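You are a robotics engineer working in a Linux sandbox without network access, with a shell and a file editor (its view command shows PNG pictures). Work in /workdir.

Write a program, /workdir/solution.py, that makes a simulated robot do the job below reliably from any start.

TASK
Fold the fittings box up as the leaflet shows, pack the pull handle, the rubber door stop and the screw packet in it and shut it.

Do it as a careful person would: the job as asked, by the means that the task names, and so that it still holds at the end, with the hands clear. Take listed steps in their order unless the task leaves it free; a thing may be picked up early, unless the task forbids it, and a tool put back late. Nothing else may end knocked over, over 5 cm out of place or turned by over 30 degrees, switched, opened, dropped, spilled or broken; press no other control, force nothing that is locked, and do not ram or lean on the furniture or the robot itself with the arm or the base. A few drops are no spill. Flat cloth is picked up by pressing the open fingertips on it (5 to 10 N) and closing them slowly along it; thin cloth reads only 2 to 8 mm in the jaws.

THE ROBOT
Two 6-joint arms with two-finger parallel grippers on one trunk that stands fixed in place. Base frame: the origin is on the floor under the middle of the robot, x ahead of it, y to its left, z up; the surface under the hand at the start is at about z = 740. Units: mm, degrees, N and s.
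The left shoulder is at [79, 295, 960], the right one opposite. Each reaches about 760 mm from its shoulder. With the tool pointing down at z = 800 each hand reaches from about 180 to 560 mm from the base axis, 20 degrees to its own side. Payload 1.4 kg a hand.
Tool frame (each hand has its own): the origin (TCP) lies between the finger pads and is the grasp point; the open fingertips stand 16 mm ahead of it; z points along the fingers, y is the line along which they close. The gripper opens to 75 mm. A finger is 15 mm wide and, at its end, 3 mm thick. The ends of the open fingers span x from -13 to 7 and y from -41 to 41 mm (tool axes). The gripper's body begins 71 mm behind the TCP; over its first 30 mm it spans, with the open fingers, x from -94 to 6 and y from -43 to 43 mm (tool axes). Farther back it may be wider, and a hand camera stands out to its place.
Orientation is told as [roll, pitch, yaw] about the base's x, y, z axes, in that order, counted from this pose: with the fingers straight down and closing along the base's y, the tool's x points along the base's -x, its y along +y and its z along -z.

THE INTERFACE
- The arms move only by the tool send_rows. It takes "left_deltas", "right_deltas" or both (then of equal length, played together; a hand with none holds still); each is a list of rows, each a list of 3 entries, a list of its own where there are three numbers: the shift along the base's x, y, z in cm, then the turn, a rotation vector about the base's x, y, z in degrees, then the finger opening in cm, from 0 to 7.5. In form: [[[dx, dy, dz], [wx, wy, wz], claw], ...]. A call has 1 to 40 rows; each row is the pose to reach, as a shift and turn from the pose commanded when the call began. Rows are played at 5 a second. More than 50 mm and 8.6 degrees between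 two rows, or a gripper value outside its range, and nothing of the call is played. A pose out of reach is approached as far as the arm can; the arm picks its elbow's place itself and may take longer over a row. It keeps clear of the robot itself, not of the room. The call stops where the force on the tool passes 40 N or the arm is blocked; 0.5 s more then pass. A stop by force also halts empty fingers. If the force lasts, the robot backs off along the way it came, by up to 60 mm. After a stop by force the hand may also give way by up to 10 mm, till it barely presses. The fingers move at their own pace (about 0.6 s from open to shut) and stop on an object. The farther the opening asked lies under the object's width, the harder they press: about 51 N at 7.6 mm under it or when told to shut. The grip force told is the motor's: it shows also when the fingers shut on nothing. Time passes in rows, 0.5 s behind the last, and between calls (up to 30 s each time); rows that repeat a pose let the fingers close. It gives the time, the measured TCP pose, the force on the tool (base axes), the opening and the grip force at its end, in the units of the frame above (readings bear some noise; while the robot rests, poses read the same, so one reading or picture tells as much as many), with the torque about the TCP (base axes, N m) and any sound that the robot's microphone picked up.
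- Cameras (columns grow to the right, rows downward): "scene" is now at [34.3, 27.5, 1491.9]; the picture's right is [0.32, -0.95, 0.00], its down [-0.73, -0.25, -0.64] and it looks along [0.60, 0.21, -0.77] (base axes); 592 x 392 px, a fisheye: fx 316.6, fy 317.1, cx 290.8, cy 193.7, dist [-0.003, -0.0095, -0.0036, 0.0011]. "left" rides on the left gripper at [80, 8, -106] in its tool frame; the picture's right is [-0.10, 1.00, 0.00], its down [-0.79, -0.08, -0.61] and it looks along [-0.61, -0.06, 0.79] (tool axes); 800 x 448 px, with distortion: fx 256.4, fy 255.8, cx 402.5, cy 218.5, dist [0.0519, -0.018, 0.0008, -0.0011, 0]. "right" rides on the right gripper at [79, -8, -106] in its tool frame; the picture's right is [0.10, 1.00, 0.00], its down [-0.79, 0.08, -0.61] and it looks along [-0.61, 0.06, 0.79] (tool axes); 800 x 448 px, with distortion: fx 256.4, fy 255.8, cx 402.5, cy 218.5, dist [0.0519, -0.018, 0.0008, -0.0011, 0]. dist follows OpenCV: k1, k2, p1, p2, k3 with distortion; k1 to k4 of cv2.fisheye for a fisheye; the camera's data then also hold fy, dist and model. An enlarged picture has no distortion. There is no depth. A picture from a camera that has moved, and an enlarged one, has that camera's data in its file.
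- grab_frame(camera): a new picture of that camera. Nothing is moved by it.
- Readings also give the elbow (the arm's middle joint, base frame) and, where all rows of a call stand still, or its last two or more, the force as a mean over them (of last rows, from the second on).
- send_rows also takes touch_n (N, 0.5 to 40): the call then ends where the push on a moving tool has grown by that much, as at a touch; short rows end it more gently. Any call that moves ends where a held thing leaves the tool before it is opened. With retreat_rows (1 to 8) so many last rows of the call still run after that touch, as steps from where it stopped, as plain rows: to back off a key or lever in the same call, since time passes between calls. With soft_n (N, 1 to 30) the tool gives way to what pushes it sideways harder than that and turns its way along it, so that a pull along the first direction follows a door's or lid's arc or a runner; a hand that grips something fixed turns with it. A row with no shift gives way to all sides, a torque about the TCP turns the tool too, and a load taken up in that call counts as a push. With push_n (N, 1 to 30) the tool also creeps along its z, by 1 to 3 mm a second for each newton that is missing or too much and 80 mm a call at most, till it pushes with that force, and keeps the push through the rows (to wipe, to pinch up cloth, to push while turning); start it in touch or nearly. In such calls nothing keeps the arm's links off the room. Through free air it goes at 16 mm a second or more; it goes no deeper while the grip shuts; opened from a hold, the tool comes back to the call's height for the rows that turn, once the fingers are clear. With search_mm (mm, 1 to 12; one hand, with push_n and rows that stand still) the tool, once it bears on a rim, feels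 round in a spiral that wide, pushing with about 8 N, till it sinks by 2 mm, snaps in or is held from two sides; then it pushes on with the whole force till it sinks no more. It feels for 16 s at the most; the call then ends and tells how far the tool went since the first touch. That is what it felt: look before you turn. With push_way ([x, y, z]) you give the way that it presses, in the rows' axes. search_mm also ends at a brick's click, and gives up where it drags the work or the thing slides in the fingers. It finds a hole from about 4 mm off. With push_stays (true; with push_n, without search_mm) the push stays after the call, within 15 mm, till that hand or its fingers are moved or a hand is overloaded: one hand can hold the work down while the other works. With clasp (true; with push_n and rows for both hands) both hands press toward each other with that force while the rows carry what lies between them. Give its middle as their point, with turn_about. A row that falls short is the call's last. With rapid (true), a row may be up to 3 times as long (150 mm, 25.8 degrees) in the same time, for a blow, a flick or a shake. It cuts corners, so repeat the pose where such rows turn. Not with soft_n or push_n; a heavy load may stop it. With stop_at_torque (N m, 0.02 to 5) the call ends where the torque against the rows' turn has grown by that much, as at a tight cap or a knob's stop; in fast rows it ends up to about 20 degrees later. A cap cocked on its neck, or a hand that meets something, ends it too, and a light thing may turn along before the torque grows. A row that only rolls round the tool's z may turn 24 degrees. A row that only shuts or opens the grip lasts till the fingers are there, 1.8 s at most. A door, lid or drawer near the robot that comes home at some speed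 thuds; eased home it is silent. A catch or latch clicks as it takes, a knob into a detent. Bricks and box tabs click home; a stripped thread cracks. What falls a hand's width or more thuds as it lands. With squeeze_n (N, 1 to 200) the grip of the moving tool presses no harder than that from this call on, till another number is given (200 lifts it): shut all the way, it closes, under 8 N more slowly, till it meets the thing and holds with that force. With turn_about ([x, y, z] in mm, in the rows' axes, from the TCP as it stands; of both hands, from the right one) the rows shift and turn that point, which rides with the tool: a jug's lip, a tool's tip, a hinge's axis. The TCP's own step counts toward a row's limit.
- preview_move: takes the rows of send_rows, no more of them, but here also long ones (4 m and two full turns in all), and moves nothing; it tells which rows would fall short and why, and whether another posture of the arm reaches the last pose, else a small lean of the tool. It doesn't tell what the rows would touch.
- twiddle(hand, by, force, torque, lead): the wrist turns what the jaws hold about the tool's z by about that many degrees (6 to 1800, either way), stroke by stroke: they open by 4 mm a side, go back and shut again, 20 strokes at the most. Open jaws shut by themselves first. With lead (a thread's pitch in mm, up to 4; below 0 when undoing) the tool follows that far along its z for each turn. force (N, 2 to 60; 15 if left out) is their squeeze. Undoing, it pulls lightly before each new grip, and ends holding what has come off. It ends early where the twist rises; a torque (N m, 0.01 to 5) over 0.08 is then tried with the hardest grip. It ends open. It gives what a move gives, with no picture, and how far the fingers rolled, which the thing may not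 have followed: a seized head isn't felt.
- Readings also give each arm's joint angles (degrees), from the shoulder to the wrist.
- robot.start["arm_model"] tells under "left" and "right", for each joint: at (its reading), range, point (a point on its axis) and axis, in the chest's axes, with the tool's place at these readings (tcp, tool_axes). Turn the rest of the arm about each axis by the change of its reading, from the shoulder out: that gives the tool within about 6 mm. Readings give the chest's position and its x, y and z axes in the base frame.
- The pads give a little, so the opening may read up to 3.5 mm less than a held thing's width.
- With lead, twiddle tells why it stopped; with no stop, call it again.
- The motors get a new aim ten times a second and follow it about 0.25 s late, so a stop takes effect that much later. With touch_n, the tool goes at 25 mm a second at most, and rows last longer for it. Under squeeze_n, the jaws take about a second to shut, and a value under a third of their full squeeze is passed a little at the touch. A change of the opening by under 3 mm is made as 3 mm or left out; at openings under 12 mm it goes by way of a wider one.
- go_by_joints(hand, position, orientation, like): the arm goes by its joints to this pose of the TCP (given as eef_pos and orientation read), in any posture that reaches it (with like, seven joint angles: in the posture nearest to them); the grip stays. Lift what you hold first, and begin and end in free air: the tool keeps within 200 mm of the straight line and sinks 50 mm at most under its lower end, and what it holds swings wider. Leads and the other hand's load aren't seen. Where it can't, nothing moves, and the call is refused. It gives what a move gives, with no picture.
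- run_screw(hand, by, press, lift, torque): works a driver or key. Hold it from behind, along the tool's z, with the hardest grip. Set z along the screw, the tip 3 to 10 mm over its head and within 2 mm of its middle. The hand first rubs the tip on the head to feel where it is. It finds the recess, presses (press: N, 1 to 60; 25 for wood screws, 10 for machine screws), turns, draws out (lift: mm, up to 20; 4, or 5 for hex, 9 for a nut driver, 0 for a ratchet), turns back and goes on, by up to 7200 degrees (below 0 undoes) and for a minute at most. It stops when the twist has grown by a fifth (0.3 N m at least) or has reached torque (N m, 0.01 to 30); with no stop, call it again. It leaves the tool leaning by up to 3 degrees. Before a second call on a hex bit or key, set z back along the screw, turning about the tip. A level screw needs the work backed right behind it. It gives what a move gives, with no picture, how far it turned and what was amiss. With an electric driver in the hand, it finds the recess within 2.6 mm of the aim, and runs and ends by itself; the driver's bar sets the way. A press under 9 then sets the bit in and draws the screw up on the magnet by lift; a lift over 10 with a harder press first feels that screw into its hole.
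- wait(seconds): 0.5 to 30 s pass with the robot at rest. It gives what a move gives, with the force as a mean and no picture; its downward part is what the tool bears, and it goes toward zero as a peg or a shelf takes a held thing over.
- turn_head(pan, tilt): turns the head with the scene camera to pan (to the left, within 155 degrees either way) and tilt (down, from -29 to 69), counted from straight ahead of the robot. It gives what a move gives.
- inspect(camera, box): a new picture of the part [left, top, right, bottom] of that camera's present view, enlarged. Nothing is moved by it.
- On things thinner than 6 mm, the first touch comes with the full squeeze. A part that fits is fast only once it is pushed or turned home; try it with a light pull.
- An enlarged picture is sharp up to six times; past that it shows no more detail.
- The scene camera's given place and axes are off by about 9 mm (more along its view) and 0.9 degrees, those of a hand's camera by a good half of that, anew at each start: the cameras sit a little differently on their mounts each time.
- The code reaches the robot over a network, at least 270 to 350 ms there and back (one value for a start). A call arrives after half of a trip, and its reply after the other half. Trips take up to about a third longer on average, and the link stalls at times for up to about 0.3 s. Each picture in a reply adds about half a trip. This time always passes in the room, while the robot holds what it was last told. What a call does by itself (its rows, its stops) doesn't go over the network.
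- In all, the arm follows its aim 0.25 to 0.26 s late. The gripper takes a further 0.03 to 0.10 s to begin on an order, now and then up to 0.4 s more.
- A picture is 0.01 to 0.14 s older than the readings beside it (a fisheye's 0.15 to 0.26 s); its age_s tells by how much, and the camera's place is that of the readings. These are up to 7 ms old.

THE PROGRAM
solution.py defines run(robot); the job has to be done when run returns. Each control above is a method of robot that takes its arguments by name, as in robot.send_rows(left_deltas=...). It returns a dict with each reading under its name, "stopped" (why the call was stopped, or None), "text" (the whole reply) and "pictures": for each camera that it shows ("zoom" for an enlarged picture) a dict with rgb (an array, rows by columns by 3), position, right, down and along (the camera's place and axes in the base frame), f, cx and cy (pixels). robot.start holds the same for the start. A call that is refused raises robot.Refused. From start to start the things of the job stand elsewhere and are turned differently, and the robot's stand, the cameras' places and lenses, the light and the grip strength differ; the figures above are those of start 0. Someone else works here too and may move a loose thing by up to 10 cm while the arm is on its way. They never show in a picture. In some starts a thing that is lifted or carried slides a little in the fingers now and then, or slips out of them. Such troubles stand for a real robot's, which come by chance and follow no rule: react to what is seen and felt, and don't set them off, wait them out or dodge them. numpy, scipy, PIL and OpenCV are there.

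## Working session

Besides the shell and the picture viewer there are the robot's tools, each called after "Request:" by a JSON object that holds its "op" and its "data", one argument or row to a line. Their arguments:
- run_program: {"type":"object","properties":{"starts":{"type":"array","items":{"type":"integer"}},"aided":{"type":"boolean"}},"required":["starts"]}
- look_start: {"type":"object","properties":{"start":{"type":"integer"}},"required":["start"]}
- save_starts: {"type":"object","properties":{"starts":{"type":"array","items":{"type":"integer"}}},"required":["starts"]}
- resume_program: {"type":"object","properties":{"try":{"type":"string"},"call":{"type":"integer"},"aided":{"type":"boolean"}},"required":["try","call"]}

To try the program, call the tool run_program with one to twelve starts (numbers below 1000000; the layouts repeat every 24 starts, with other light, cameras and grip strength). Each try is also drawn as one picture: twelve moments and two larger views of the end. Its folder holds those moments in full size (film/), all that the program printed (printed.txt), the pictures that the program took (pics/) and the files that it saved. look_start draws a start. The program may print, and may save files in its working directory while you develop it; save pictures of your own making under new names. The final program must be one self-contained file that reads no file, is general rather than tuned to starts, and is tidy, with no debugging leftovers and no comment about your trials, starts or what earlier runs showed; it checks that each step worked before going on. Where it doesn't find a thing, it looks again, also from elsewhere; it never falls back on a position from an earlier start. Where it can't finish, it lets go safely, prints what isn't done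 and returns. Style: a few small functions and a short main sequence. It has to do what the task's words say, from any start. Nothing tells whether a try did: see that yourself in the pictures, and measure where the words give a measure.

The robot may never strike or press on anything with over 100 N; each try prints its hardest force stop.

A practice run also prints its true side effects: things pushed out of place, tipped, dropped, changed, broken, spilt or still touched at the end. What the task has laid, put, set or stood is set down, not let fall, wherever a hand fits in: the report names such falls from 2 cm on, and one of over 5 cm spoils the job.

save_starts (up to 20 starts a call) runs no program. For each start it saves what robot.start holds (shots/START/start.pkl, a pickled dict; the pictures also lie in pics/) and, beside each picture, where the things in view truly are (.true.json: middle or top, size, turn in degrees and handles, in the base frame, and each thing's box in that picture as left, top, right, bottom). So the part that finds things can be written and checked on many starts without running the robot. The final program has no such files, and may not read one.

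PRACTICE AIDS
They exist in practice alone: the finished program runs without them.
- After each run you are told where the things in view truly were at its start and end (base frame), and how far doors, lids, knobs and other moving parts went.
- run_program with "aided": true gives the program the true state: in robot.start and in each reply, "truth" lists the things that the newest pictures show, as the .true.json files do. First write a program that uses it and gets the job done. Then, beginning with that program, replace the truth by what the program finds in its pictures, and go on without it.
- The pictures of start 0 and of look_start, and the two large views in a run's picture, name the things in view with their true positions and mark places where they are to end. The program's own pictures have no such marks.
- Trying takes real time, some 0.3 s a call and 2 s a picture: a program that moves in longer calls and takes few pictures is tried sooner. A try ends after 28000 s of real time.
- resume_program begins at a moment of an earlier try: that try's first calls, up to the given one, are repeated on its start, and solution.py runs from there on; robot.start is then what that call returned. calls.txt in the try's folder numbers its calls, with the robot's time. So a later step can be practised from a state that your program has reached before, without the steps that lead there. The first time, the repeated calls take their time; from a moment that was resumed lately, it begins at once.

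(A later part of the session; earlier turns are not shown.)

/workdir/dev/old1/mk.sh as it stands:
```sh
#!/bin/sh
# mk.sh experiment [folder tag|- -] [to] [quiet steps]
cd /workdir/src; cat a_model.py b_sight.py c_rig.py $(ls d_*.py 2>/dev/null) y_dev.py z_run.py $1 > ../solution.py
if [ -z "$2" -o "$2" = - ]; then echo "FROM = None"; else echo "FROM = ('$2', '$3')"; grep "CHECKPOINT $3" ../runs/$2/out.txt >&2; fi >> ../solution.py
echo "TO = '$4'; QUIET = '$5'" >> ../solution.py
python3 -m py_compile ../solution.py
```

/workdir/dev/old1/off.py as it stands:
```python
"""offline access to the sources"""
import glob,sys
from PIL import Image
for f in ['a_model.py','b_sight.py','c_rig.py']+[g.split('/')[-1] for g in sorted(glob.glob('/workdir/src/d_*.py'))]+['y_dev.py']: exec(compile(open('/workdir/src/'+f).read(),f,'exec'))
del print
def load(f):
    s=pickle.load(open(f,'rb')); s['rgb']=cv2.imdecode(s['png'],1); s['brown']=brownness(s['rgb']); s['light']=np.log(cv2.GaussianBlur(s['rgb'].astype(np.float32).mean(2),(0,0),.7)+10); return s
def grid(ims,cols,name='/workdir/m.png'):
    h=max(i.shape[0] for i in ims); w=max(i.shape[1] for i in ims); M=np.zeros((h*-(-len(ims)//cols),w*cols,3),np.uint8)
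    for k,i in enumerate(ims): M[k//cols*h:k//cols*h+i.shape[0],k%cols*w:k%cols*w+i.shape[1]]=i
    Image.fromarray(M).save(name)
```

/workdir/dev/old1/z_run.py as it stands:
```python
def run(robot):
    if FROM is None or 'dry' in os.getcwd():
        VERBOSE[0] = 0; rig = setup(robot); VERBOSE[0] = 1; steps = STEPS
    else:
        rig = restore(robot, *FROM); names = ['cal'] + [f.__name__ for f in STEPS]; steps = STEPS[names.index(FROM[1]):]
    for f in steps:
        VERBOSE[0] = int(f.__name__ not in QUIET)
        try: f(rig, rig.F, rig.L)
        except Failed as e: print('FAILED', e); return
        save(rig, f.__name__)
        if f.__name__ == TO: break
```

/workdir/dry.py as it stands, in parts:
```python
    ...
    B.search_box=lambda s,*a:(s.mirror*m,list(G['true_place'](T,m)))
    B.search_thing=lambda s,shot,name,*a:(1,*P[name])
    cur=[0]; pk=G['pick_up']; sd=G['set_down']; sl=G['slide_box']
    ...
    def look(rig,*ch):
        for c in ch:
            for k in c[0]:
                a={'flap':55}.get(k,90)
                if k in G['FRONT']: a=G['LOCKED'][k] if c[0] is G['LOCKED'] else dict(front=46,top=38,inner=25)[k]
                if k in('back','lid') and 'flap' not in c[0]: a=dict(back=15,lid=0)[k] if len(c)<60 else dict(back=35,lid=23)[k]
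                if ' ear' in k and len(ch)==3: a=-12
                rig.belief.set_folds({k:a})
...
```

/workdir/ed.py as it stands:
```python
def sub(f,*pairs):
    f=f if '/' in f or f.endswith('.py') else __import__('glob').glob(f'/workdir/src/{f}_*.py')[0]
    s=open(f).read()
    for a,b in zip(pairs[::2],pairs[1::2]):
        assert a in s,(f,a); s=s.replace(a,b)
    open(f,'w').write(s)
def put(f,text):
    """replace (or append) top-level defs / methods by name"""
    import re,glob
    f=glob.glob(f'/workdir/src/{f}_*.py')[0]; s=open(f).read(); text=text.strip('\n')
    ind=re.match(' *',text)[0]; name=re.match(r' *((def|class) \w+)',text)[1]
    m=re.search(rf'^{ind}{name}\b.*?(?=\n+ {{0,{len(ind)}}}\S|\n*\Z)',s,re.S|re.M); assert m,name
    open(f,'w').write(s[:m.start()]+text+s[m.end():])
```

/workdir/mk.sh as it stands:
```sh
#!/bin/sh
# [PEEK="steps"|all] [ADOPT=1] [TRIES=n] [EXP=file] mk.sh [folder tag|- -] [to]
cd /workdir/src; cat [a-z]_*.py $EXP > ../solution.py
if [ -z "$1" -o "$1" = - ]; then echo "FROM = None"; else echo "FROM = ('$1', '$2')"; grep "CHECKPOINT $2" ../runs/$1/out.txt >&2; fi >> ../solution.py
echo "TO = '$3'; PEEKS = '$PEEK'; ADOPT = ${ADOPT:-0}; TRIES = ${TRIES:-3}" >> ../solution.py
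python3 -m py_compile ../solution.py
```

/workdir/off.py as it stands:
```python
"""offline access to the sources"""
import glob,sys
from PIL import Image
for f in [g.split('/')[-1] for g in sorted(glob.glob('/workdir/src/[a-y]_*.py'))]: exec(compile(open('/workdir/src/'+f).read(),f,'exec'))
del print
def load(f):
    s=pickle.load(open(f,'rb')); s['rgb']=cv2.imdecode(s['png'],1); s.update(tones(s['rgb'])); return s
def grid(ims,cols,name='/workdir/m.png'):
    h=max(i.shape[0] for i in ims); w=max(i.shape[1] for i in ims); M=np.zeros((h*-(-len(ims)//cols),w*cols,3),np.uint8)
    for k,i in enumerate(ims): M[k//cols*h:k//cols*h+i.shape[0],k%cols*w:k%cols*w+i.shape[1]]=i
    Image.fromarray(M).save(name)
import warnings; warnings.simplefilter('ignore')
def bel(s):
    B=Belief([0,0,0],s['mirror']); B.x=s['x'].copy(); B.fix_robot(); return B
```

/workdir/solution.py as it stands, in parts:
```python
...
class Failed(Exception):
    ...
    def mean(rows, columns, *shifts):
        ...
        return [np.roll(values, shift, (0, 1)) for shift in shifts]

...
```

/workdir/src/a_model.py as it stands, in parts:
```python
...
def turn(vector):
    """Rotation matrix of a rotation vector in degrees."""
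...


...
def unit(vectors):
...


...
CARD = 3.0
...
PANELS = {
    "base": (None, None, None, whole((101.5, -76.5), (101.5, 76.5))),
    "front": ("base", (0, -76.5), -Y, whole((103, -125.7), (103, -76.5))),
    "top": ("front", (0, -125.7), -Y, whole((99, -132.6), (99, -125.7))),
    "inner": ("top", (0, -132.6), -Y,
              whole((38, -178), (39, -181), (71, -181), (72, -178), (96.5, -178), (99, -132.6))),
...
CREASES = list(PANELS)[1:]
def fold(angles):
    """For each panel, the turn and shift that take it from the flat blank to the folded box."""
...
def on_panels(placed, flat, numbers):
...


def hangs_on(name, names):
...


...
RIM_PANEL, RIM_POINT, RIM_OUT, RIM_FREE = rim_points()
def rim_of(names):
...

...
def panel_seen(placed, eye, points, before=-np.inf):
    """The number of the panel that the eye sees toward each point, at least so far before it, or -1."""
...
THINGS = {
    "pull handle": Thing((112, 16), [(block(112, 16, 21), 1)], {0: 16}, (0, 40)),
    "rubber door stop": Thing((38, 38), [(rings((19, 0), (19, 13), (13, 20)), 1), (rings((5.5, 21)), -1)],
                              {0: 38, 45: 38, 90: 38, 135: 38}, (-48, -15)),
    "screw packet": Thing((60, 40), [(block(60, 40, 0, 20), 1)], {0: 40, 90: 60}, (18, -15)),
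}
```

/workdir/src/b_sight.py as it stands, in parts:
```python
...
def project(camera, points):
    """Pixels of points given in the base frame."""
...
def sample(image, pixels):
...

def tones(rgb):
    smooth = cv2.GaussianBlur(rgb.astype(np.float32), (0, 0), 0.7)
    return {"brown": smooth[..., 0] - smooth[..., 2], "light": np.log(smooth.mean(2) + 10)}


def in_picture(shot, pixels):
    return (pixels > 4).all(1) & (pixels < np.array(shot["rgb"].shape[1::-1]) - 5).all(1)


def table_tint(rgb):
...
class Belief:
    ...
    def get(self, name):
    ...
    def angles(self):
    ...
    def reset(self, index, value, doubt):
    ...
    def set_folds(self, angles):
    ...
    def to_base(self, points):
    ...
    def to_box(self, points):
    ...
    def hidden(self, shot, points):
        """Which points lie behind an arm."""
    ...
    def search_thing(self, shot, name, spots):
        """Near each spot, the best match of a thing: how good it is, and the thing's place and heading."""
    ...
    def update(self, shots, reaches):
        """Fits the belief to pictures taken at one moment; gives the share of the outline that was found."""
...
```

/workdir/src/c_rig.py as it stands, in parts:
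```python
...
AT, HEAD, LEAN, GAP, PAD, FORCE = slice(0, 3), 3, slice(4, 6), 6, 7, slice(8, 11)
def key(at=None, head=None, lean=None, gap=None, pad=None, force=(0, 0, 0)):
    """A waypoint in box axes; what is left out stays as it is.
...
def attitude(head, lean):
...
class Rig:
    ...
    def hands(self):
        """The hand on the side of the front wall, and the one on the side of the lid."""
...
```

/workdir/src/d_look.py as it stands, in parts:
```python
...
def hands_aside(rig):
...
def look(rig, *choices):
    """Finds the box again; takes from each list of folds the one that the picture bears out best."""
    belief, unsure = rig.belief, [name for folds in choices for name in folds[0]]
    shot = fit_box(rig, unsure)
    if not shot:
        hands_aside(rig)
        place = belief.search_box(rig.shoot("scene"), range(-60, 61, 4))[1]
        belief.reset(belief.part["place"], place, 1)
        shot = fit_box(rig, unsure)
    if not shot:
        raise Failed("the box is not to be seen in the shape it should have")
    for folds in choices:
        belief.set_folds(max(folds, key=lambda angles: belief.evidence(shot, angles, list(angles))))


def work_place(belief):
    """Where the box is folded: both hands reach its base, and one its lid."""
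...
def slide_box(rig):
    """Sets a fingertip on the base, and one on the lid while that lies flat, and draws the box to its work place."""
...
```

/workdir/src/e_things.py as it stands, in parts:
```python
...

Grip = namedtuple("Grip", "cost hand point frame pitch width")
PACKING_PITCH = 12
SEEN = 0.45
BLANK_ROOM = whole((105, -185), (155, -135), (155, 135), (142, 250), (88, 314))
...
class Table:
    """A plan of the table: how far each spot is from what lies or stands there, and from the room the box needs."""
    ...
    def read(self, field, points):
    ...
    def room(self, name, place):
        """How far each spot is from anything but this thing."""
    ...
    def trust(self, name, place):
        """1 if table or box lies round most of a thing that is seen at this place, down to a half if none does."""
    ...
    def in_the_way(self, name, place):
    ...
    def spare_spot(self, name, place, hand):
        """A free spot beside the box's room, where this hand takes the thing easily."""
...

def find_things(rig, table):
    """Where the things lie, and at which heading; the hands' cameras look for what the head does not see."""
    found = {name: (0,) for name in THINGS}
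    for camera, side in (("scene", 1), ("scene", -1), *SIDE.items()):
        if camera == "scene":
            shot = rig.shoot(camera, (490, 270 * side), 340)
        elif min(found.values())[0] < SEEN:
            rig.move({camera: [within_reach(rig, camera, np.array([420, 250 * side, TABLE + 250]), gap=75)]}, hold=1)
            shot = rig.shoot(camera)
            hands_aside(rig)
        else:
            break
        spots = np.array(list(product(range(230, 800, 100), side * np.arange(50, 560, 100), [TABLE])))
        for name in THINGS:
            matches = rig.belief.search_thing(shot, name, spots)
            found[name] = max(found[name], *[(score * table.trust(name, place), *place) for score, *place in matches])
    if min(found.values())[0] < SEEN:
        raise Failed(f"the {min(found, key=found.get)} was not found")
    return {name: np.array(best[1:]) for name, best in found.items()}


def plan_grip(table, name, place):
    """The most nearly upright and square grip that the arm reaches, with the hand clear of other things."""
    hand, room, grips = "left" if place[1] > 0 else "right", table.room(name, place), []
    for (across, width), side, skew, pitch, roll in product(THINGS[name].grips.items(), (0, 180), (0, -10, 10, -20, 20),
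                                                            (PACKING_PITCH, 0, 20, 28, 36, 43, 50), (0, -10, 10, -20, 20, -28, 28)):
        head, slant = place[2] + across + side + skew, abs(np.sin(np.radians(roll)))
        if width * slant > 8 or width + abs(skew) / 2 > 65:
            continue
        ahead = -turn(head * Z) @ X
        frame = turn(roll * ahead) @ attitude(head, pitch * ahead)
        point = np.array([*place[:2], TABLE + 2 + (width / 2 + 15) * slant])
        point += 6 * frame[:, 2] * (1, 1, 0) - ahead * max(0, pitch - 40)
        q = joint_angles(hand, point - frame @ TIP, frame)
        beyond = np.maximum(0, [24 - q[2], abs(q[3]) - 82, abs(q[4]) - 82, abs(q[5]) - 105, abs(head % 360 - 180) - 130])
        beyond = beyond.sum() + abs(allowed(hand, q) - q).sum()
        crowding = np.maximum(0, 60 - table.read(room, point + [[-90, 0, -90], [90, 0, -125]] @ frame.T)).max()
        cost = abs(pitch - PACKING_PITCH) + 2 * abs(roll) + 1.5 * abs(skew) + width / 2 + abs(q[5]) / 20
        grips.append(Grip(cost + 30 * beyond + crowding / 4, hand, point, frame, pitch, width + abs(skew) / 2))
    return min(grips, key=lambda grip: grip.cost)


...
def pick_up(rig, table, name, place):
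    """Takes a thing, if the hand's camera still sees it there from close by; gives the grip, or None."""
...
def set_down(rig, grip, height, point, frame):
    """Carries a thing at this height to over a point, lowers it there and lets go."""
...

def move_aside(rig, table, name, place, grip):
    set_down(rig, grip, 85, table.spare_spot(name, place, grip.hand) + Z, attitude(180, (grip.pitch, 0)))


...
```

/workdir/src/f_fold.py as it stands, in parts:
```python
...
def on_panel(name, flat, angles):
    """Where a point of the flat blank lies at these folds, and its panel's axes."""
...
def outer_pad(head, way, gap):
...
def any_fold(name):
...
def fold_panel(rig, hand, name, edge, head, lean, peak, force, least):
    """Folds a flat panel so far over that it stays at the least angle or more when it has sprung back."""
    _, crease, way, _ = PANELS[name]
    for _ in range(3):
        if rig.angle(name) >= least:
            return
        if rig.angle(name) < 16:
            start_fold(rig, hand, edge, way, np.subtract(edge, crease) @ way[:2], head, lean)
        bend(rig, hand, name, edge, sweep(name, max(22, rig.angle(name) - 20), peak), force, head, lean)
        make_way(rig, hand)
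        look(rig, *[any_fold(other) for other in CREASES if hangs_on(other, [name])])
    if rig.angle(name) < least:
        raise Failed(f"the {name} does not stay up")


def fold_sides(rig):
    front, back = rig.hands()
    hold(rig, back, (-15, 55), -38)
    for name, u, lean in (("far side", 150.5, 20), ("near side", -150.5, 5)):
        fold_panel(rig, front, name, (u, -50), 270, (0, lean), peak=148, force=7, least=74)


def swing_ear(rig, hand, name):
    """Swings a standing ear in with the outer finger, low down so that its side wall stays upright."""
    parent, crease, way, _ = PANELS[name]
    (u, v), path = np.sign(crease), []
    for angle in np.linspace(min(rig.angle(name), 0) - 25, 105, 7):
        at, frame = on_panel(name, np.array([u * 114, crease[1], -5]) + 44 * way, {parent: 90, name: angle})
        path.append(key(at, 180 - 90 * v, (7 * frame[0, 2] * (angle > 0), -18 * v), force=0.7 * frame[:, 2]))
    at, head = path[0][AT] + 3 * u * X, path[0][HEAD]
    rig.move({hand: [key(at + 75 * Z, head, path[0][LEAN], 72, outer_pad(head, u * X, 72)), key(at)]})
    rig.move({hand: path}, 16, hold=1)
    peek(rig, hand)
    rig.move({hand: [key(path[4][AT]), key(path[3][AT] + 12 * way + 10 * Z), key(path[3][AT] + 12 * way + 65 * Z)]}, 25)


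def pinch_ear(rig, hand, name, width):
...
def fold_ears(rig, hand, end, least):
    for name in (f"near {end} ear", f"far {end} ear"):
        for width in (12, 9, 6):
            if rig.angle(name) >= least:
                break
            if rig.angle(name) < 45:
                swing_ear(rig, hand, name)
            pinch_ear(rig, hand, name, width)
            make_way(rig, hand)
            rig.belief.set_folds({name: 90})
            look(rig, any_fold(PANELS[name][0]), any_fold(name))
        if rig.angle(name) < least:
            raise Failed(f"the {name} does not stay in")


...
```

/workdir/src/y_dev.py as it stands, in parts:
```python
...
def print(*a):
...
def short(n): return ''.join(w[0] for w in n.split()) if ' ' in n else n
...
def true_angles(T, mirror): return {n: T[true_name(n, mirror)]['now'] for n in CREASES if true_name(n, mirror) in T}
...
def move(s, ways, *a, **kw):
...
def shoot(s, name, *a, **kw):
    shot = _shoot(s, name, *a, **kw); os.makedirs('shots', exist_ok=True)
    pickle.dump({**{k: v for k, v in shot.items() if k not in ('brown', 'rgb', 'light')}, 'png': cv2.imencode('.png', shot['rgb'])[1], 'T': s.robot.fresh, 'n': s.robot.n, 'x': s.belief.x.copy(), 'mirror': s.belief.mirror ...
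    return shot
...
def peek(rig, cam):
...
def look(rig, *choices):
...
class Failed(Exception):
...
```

View /workdir/m.png

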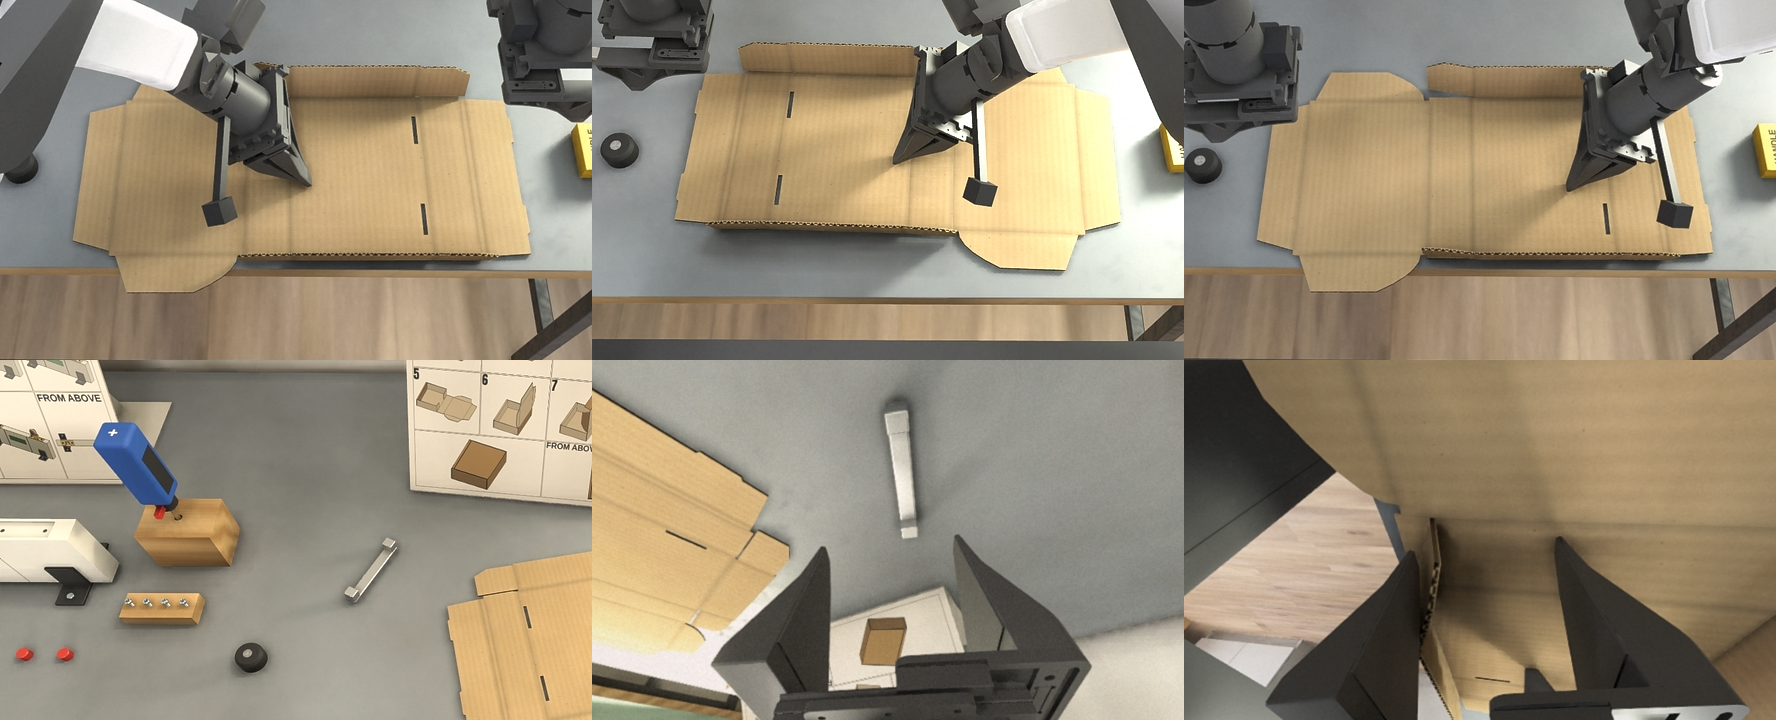

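```bash
cd /workdir; python3 - <<'E'
from ed import *
put('b','''
def tones(rgb):
    """How brown each pixel is, and how much it looks like an edge and like the fluting in a cut edge."""
    smooth = cv2.GaussianBlur(rgb.astype(np.float32), (0, 0), 0.7)
    brown, light = smooth[..., 0] - smooth[..., 2], np.log(smooth.mean(2) + 10)
    slope = np.array([np.gradient(light / 0.04), np.gradient(brown / 6)])[:, ::-1]
    fluting = np.sqrt(abs(cv2.cornerMinEigenVal(light, 3))) / 0.03
    return {"brown": brown, "slope": slope, "fluting": cv2.GaussianBlur(np.tanh(fluting), (0, 0), 1)}
''')
put('b','''
    def evidence(self, shot, angles):
        """How far the picture shows edges where the panels would have theirs at these folds."""
        camera, placed = self.camera(shot), fold({**self.angles(), **angles})
        eye, use = self.to_box(camera["position"]), rim_of(angles) & RIM_FREE
        points, ahead, outer = (on_panels(placed, RIM_POINT[use] + step, RIM_PANEL[use])
                                for step in (0, np.cross(RIM_OUT[use], Z), RIM_OUT[use]))
        spot = project(camera, self.to_base(points))
        along = project(camera, self.to_base(ahead)) - spot
        seen = in_picture(shot, spot) & ~self.hidden(shot, points) & (panel_seen(placed, eye, points, 8) < 0)
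        across = unit(along[:, ::-1] * [1, -1])
        near = spot + np.multiply.outer((-1, 0, 1), across)
        edge = np.hypot(*[sample(right, near) * across[:, 0] + sample(down, near) * across[:, 1] for right, down in shot["slope"]])
        fluted = (((outer - points) * unit(eye - points)).sum(1) > 0.4) & (abs(RIM_OUT[use, 0]) > 0.7)
        worth = np.tanh(edge.max(0)) - 0.5 + 3 * fluted * (sample(shot["fluting"], spot) - 0.4)
        return worth @ (seen * np.linalg.norm(along, axis=1))
''')
sub('d','belief.evidence(shot, angles, list(angles))','belief.evidence(shot, angles)')
sub('y',"('brown', 'rgb', 'light')","('brown', 'rgb', 'slope', 'fluting')")
put('f','''
def swing_ear(rig, hand, name):
    """Swings a standing ear in with the outer finger, tip first so that its side wall stays upright."""
    parent, crease, way, _ = PANELS[name]
    (u, v), path = np.sign(crease), []
    for angle in np.linspace(min(rig.angle(name), -5) - 35, 105, 7):
        at, frame = on_panel(name, np.array([u * 110, crease[1], -5]) + 50 * way, {parent: 90, name: angle})
        path.append(key(at, 180 - 90 * v, (14 * frame[0, 2], -36 * v), force=0.7 * frame[:, 2]))
    at, head = path[0][AT], path[0][HEAD]
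    rig.move({hand: [key(at + 75 * Z, head, path[0][LEAN], 72, outer_pad(head, u * X, 72)), key(at)]})
    rig.move({hand: path}, 16, hold=1)
    peek(rig, hand)
    rig.move({hand: [key(path[4][AT]), key(path[3][AT] + 12 * way + 10 * Z), key(path[3][AT] + 12 * way + 65 * Z)]}, 25)
''')
sub('f','look(rig, *[any_fold(other) for other in CREASES if hangs_on(other, [name])])','look(rig, any_fold(name))','least=74','least=68',
'''        for width in (12, 9, 6):''','''        look(rig, any_fold(name))
        for width in (12, 9, 6):''')
sub('e','SEEN = 0.45','SEEN = 0.5')
E
cat > t5.py <<'E'
"""replay the looks of runs offline"""
from off import *
def allof(f):
    o=[]
    with open(f,'rb') as h:
        while True:
            try: o.append(pickle.load(h))
            except EOFError: return o
if __name__=='__main__':
  for d in sorted(sum((glob.glob(f'runs/{a}*') for a in sys.argv[1].split(',')),[])):
    o=d[5:]; A={}
    for n,ch in allof(d+'/looks.pkl'):
        s=load(f'{d}/shots/{n:03d}.pkl'); B=bel(s); A.update(true_angles(s['T'],B.mirror)); s['unsure']=[k for c in ch for k in c[0]]
        if not ch or (len(sys.argv)>2 and not re.search(sys.argv[2],' '.join(s['unsure']))): continue
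        B.reset(B.part['place'],B.get('place'),(15,15,4)); sh=B.update([s],(24,12,6,3)); o+=f' |{n}'
        for c in ch:
            ev=np.array([B.evidence(s,a) for a in c]); b=c[ev.argmax()]; B.set_folds(b)
            far=[max(abs(a[k]-b[k]) for k in b)>15 for a in c]
            o+=' '+' '.join(f'{short(k)}={A.get(k,-99):.0f}{v-A.get(k,-99):+.0f}' for k,v in b.items())+f' ({ev.max():.0f}/{ev[far].max():.0f})'
    print(o)
E
python3 t5.py 052_start1
```

```text
052_start1 |83 fs=76+0 (62/20) ffe=-99+99 (18/4) fbe=-14-24 (2/2) |93 ns=76-2 (97/23) nfe=0+2 (23/13) nbe=-0-2 (19/7) |107 ns=76-2 (68/12) nbe=6-0 (23/13) |118 ns=76-2 (63/14) nbe=8+0 (23/15) |129 ns=76-2 (65/15) nbe=8+0 (24/15) |143 ns=76-2 (69/16) nbe=8+0 (24/17) |154 ns=76-2 (67/14) nbe=8+0 (23/14) |165 ns=76-2 (64/10) nbe=8+0 (23/14)
052_start18 |74 fs=78+0 (65/19) ffe=-99+97 (19/6) fbe=-1-27 (3/2) |84 ns=75-1 (94/2) nfe=0-2 (23/5) nbe=-2-2 (19/8) |98 ns=75-1 (63/-1) nbe=8-0 (24/18) |109 ns=75-1 (64/1) nbe=9-1 (24/18) |120 ns=75-1 (63/-2) nbe=9-1 (24/17) |134 ns=75-1 (65/-2) nbe=10-2 (24/18) |145 ns=75-1 (66/-1) nbe=10-2 (24/18) |156 ns=75-1 (64/-3) nbe=10-0 (24/18)
```

```bash
cd /workdir; python3 - <<'E'
from ed import *
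sub('e','def find_things(rig, table):','def find_things(rig, table, missed):',
'''            matches = rig.belief.search_thing(shot, name, spots)
            found[name] = max(found[name], *[(score * table.trust(name, place), *place) for score, *place in matches])
''','''            for score, *place in rig.belief.search_thing(shot, name, spots):
                misses = sum(np.hypot(*(miss - place)[:2]) < 25 for miss in missed)
                found[name] = max(found[name], (score * table.trust(name, place) * 0.9**misses, *place))
''','"cost hand point frame pitch width"','"cost hand point frame pitch width name spare"')
s=open('src/e_things.py').read()
s=s.replace('''table.room(name, place), []
''','''table.room(name, place), []
    spare = table.spare_spot(name, place, hand)
''').replace('pitch, width + abs(skew) / 2))','pitch, width + abs(skew) / 2, name, spare))')
a=s.index('def move_aside')
s=s[:a]+'''def move_aside(rig, grip):
    set_down(rig, grip, 85, grip.spare + Z, attitude(180, (grip.pitch, 0)))


def packed(rig, name, place):
    """If a thing lies in the box, clear of where the flap and the wings come down."""
    length, width = THINGS[name].size
    ends = rig.belief.to_box(place + np.outer((-0.5, 0.5), turn(place[2] * Z) @ X * (length - width)))
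    return rig.angle("front") > 80 and (abs(ends[:, :2] - (0, 10)) + width / 2 < (86, 64)).all()


def picked_up(rig, wanted):
    """Picks up the wanted things that are not in the box, one after the other, till a new look shows none."""
    missed = []
    for _ in range(9):
        hands_aside(rig)
        look(rig)
        table = Table(rig)
        things = [(name, place) for name, place in find_things(rig, table, missed).items()
                  if not packed(rig, name, place) and wanted(table, name, place)]
        if not things:
            return
        grip = pick_up(rig, table, *things[0])
        if grip:
            yield grip
        else:
            missed.append(things[0][1])
    raise Failed(f"the {things[0][0]} could not be brought to its place")


def clear_table(rig):
    """Moves things that lie in the box's room, or far off, to within easy reach beside it."""
    for grip in picked_up(rig, lambda table, *thing: table.in_the_way(*thing) or plan_grip(table, *thing).pitch > 20):
        move_aside(rig, grip)


def place_box(rig):
    for _ in range(5):
        if (abs(rig.belief.get("place") - work_place(rig.belief)) < (12, 16, 4)).all():
            return
        slide_box(rig)
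    raise Failed("the box could not be drawn into reach")


def pack(rig):
    """Lays the things in the box; the hand on the lid's side carries them over the standing lid."""
    for grip in picked_up(rig, lambda *_: True):
        if grip.pitch > 20:
            move_aside(rig, grip)
        else:
            frame = turn(rig.belief.get("place")[2] * Z) @ attitude(180, ((grip.pitch + 3 * PACKING_PITCH) / 4, 0))
            point = rig.belief.to_base((*THINGS[grip.name].place, CARD + 1))
            set_down(rig, grip, 225 if grip.hand == rig.hands()[1] else 95, point, frame)


'''
open('src/e_things.py','w').write(s)
sub('dry.py',"B.search_thing=lambda s,shot,name,*a:(1,*P[name])","B.search_thing=lambda s,shot,name,*a:[(2,*P[name])]; B.check_thing=lambda *a:(1,np.zeros(3))","if ' ear' in k and len(ch)==3","if ' ear' in k and len(ch)==1")
E
ADOPT=1 PEEK=all TRIES=1 ./mk.sh; python3 dry.py 18 1 | sed 's/PICK[^;]*; PUT[^;]*;//g'
```

```text
18     PICK 213 screw packet cost 26 pitch 12 gap 40; PUT [411. 105. 744.]
1     PICK 213 screw packet cost 35 pitch 12 gap 40; PUT [ 411. -105. 744.]
```

```bash
cd /workdir && ls && cat mk.sh && wc -l src/* && cat last.sh
```

```text
__pycache__
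coll.py
dev
dry.py
ed.py
fr.py
last.sh
lay.py
m.png
m0.png
m1.png
mk.sh
mont.py
mv.py
off.py
pics
runs
shots
solution.py
src
start0
summ.py
t1.py
t2.py
t3.py
t4.py
t5.py
#!/bin/sh
# [PEEK="steps"|all] [ADOPT=1] [TRIES=n] [EXP=file] mk.sh [folder tag|- -] [to]
cd /workdir/src; cat [a-z]_*.py $EXP > ../solution.py
if [ -z "$1" -o "$1" = - ]; then echo "FROM = None"; else echo "FROM = ('$1', '$2')"; grep "CHECKPOINT $2" ../runs/$1/out.txt >&2; fi >> ../solution.py
echo "TO = '$3'; PEEKS = '$PEEK'; ADOPT = ${ADOPT:-0}; TRIES = ${TRIES:-3}" >> ../solution.py
python3 -m py_compile ../solution.py
  207 src/a_model.py
  336 src/b_sight.py
  192 src/c_rig.py
  136 src/d_look.py
  185 src/e_things.py
  257 src/f_fold.py
   56 src/g_shut.py
   31 src/x_main.py
  120 src/y_dev.py
   13 src/z_run.py
 1533 total
#!/bin/sh
# [MAX=chars] last.sh [regex] [width] [run]
cd /workdir; date +%T; n=${3:-$(ls runs | tail -1 | cut -c1-3)}; for d in runs/${n}*; do echo "== $d"; cat $d/out.txt $d/printed.txt | grep -v -e nanvar -e RuntimeWarn | cut -c1-${2:-200} | grep -E "${1:-^[^0-9]}" | tr -s ' ' | tr '\n' ';' | head -c ${MAX:-2200}; echo; done
```

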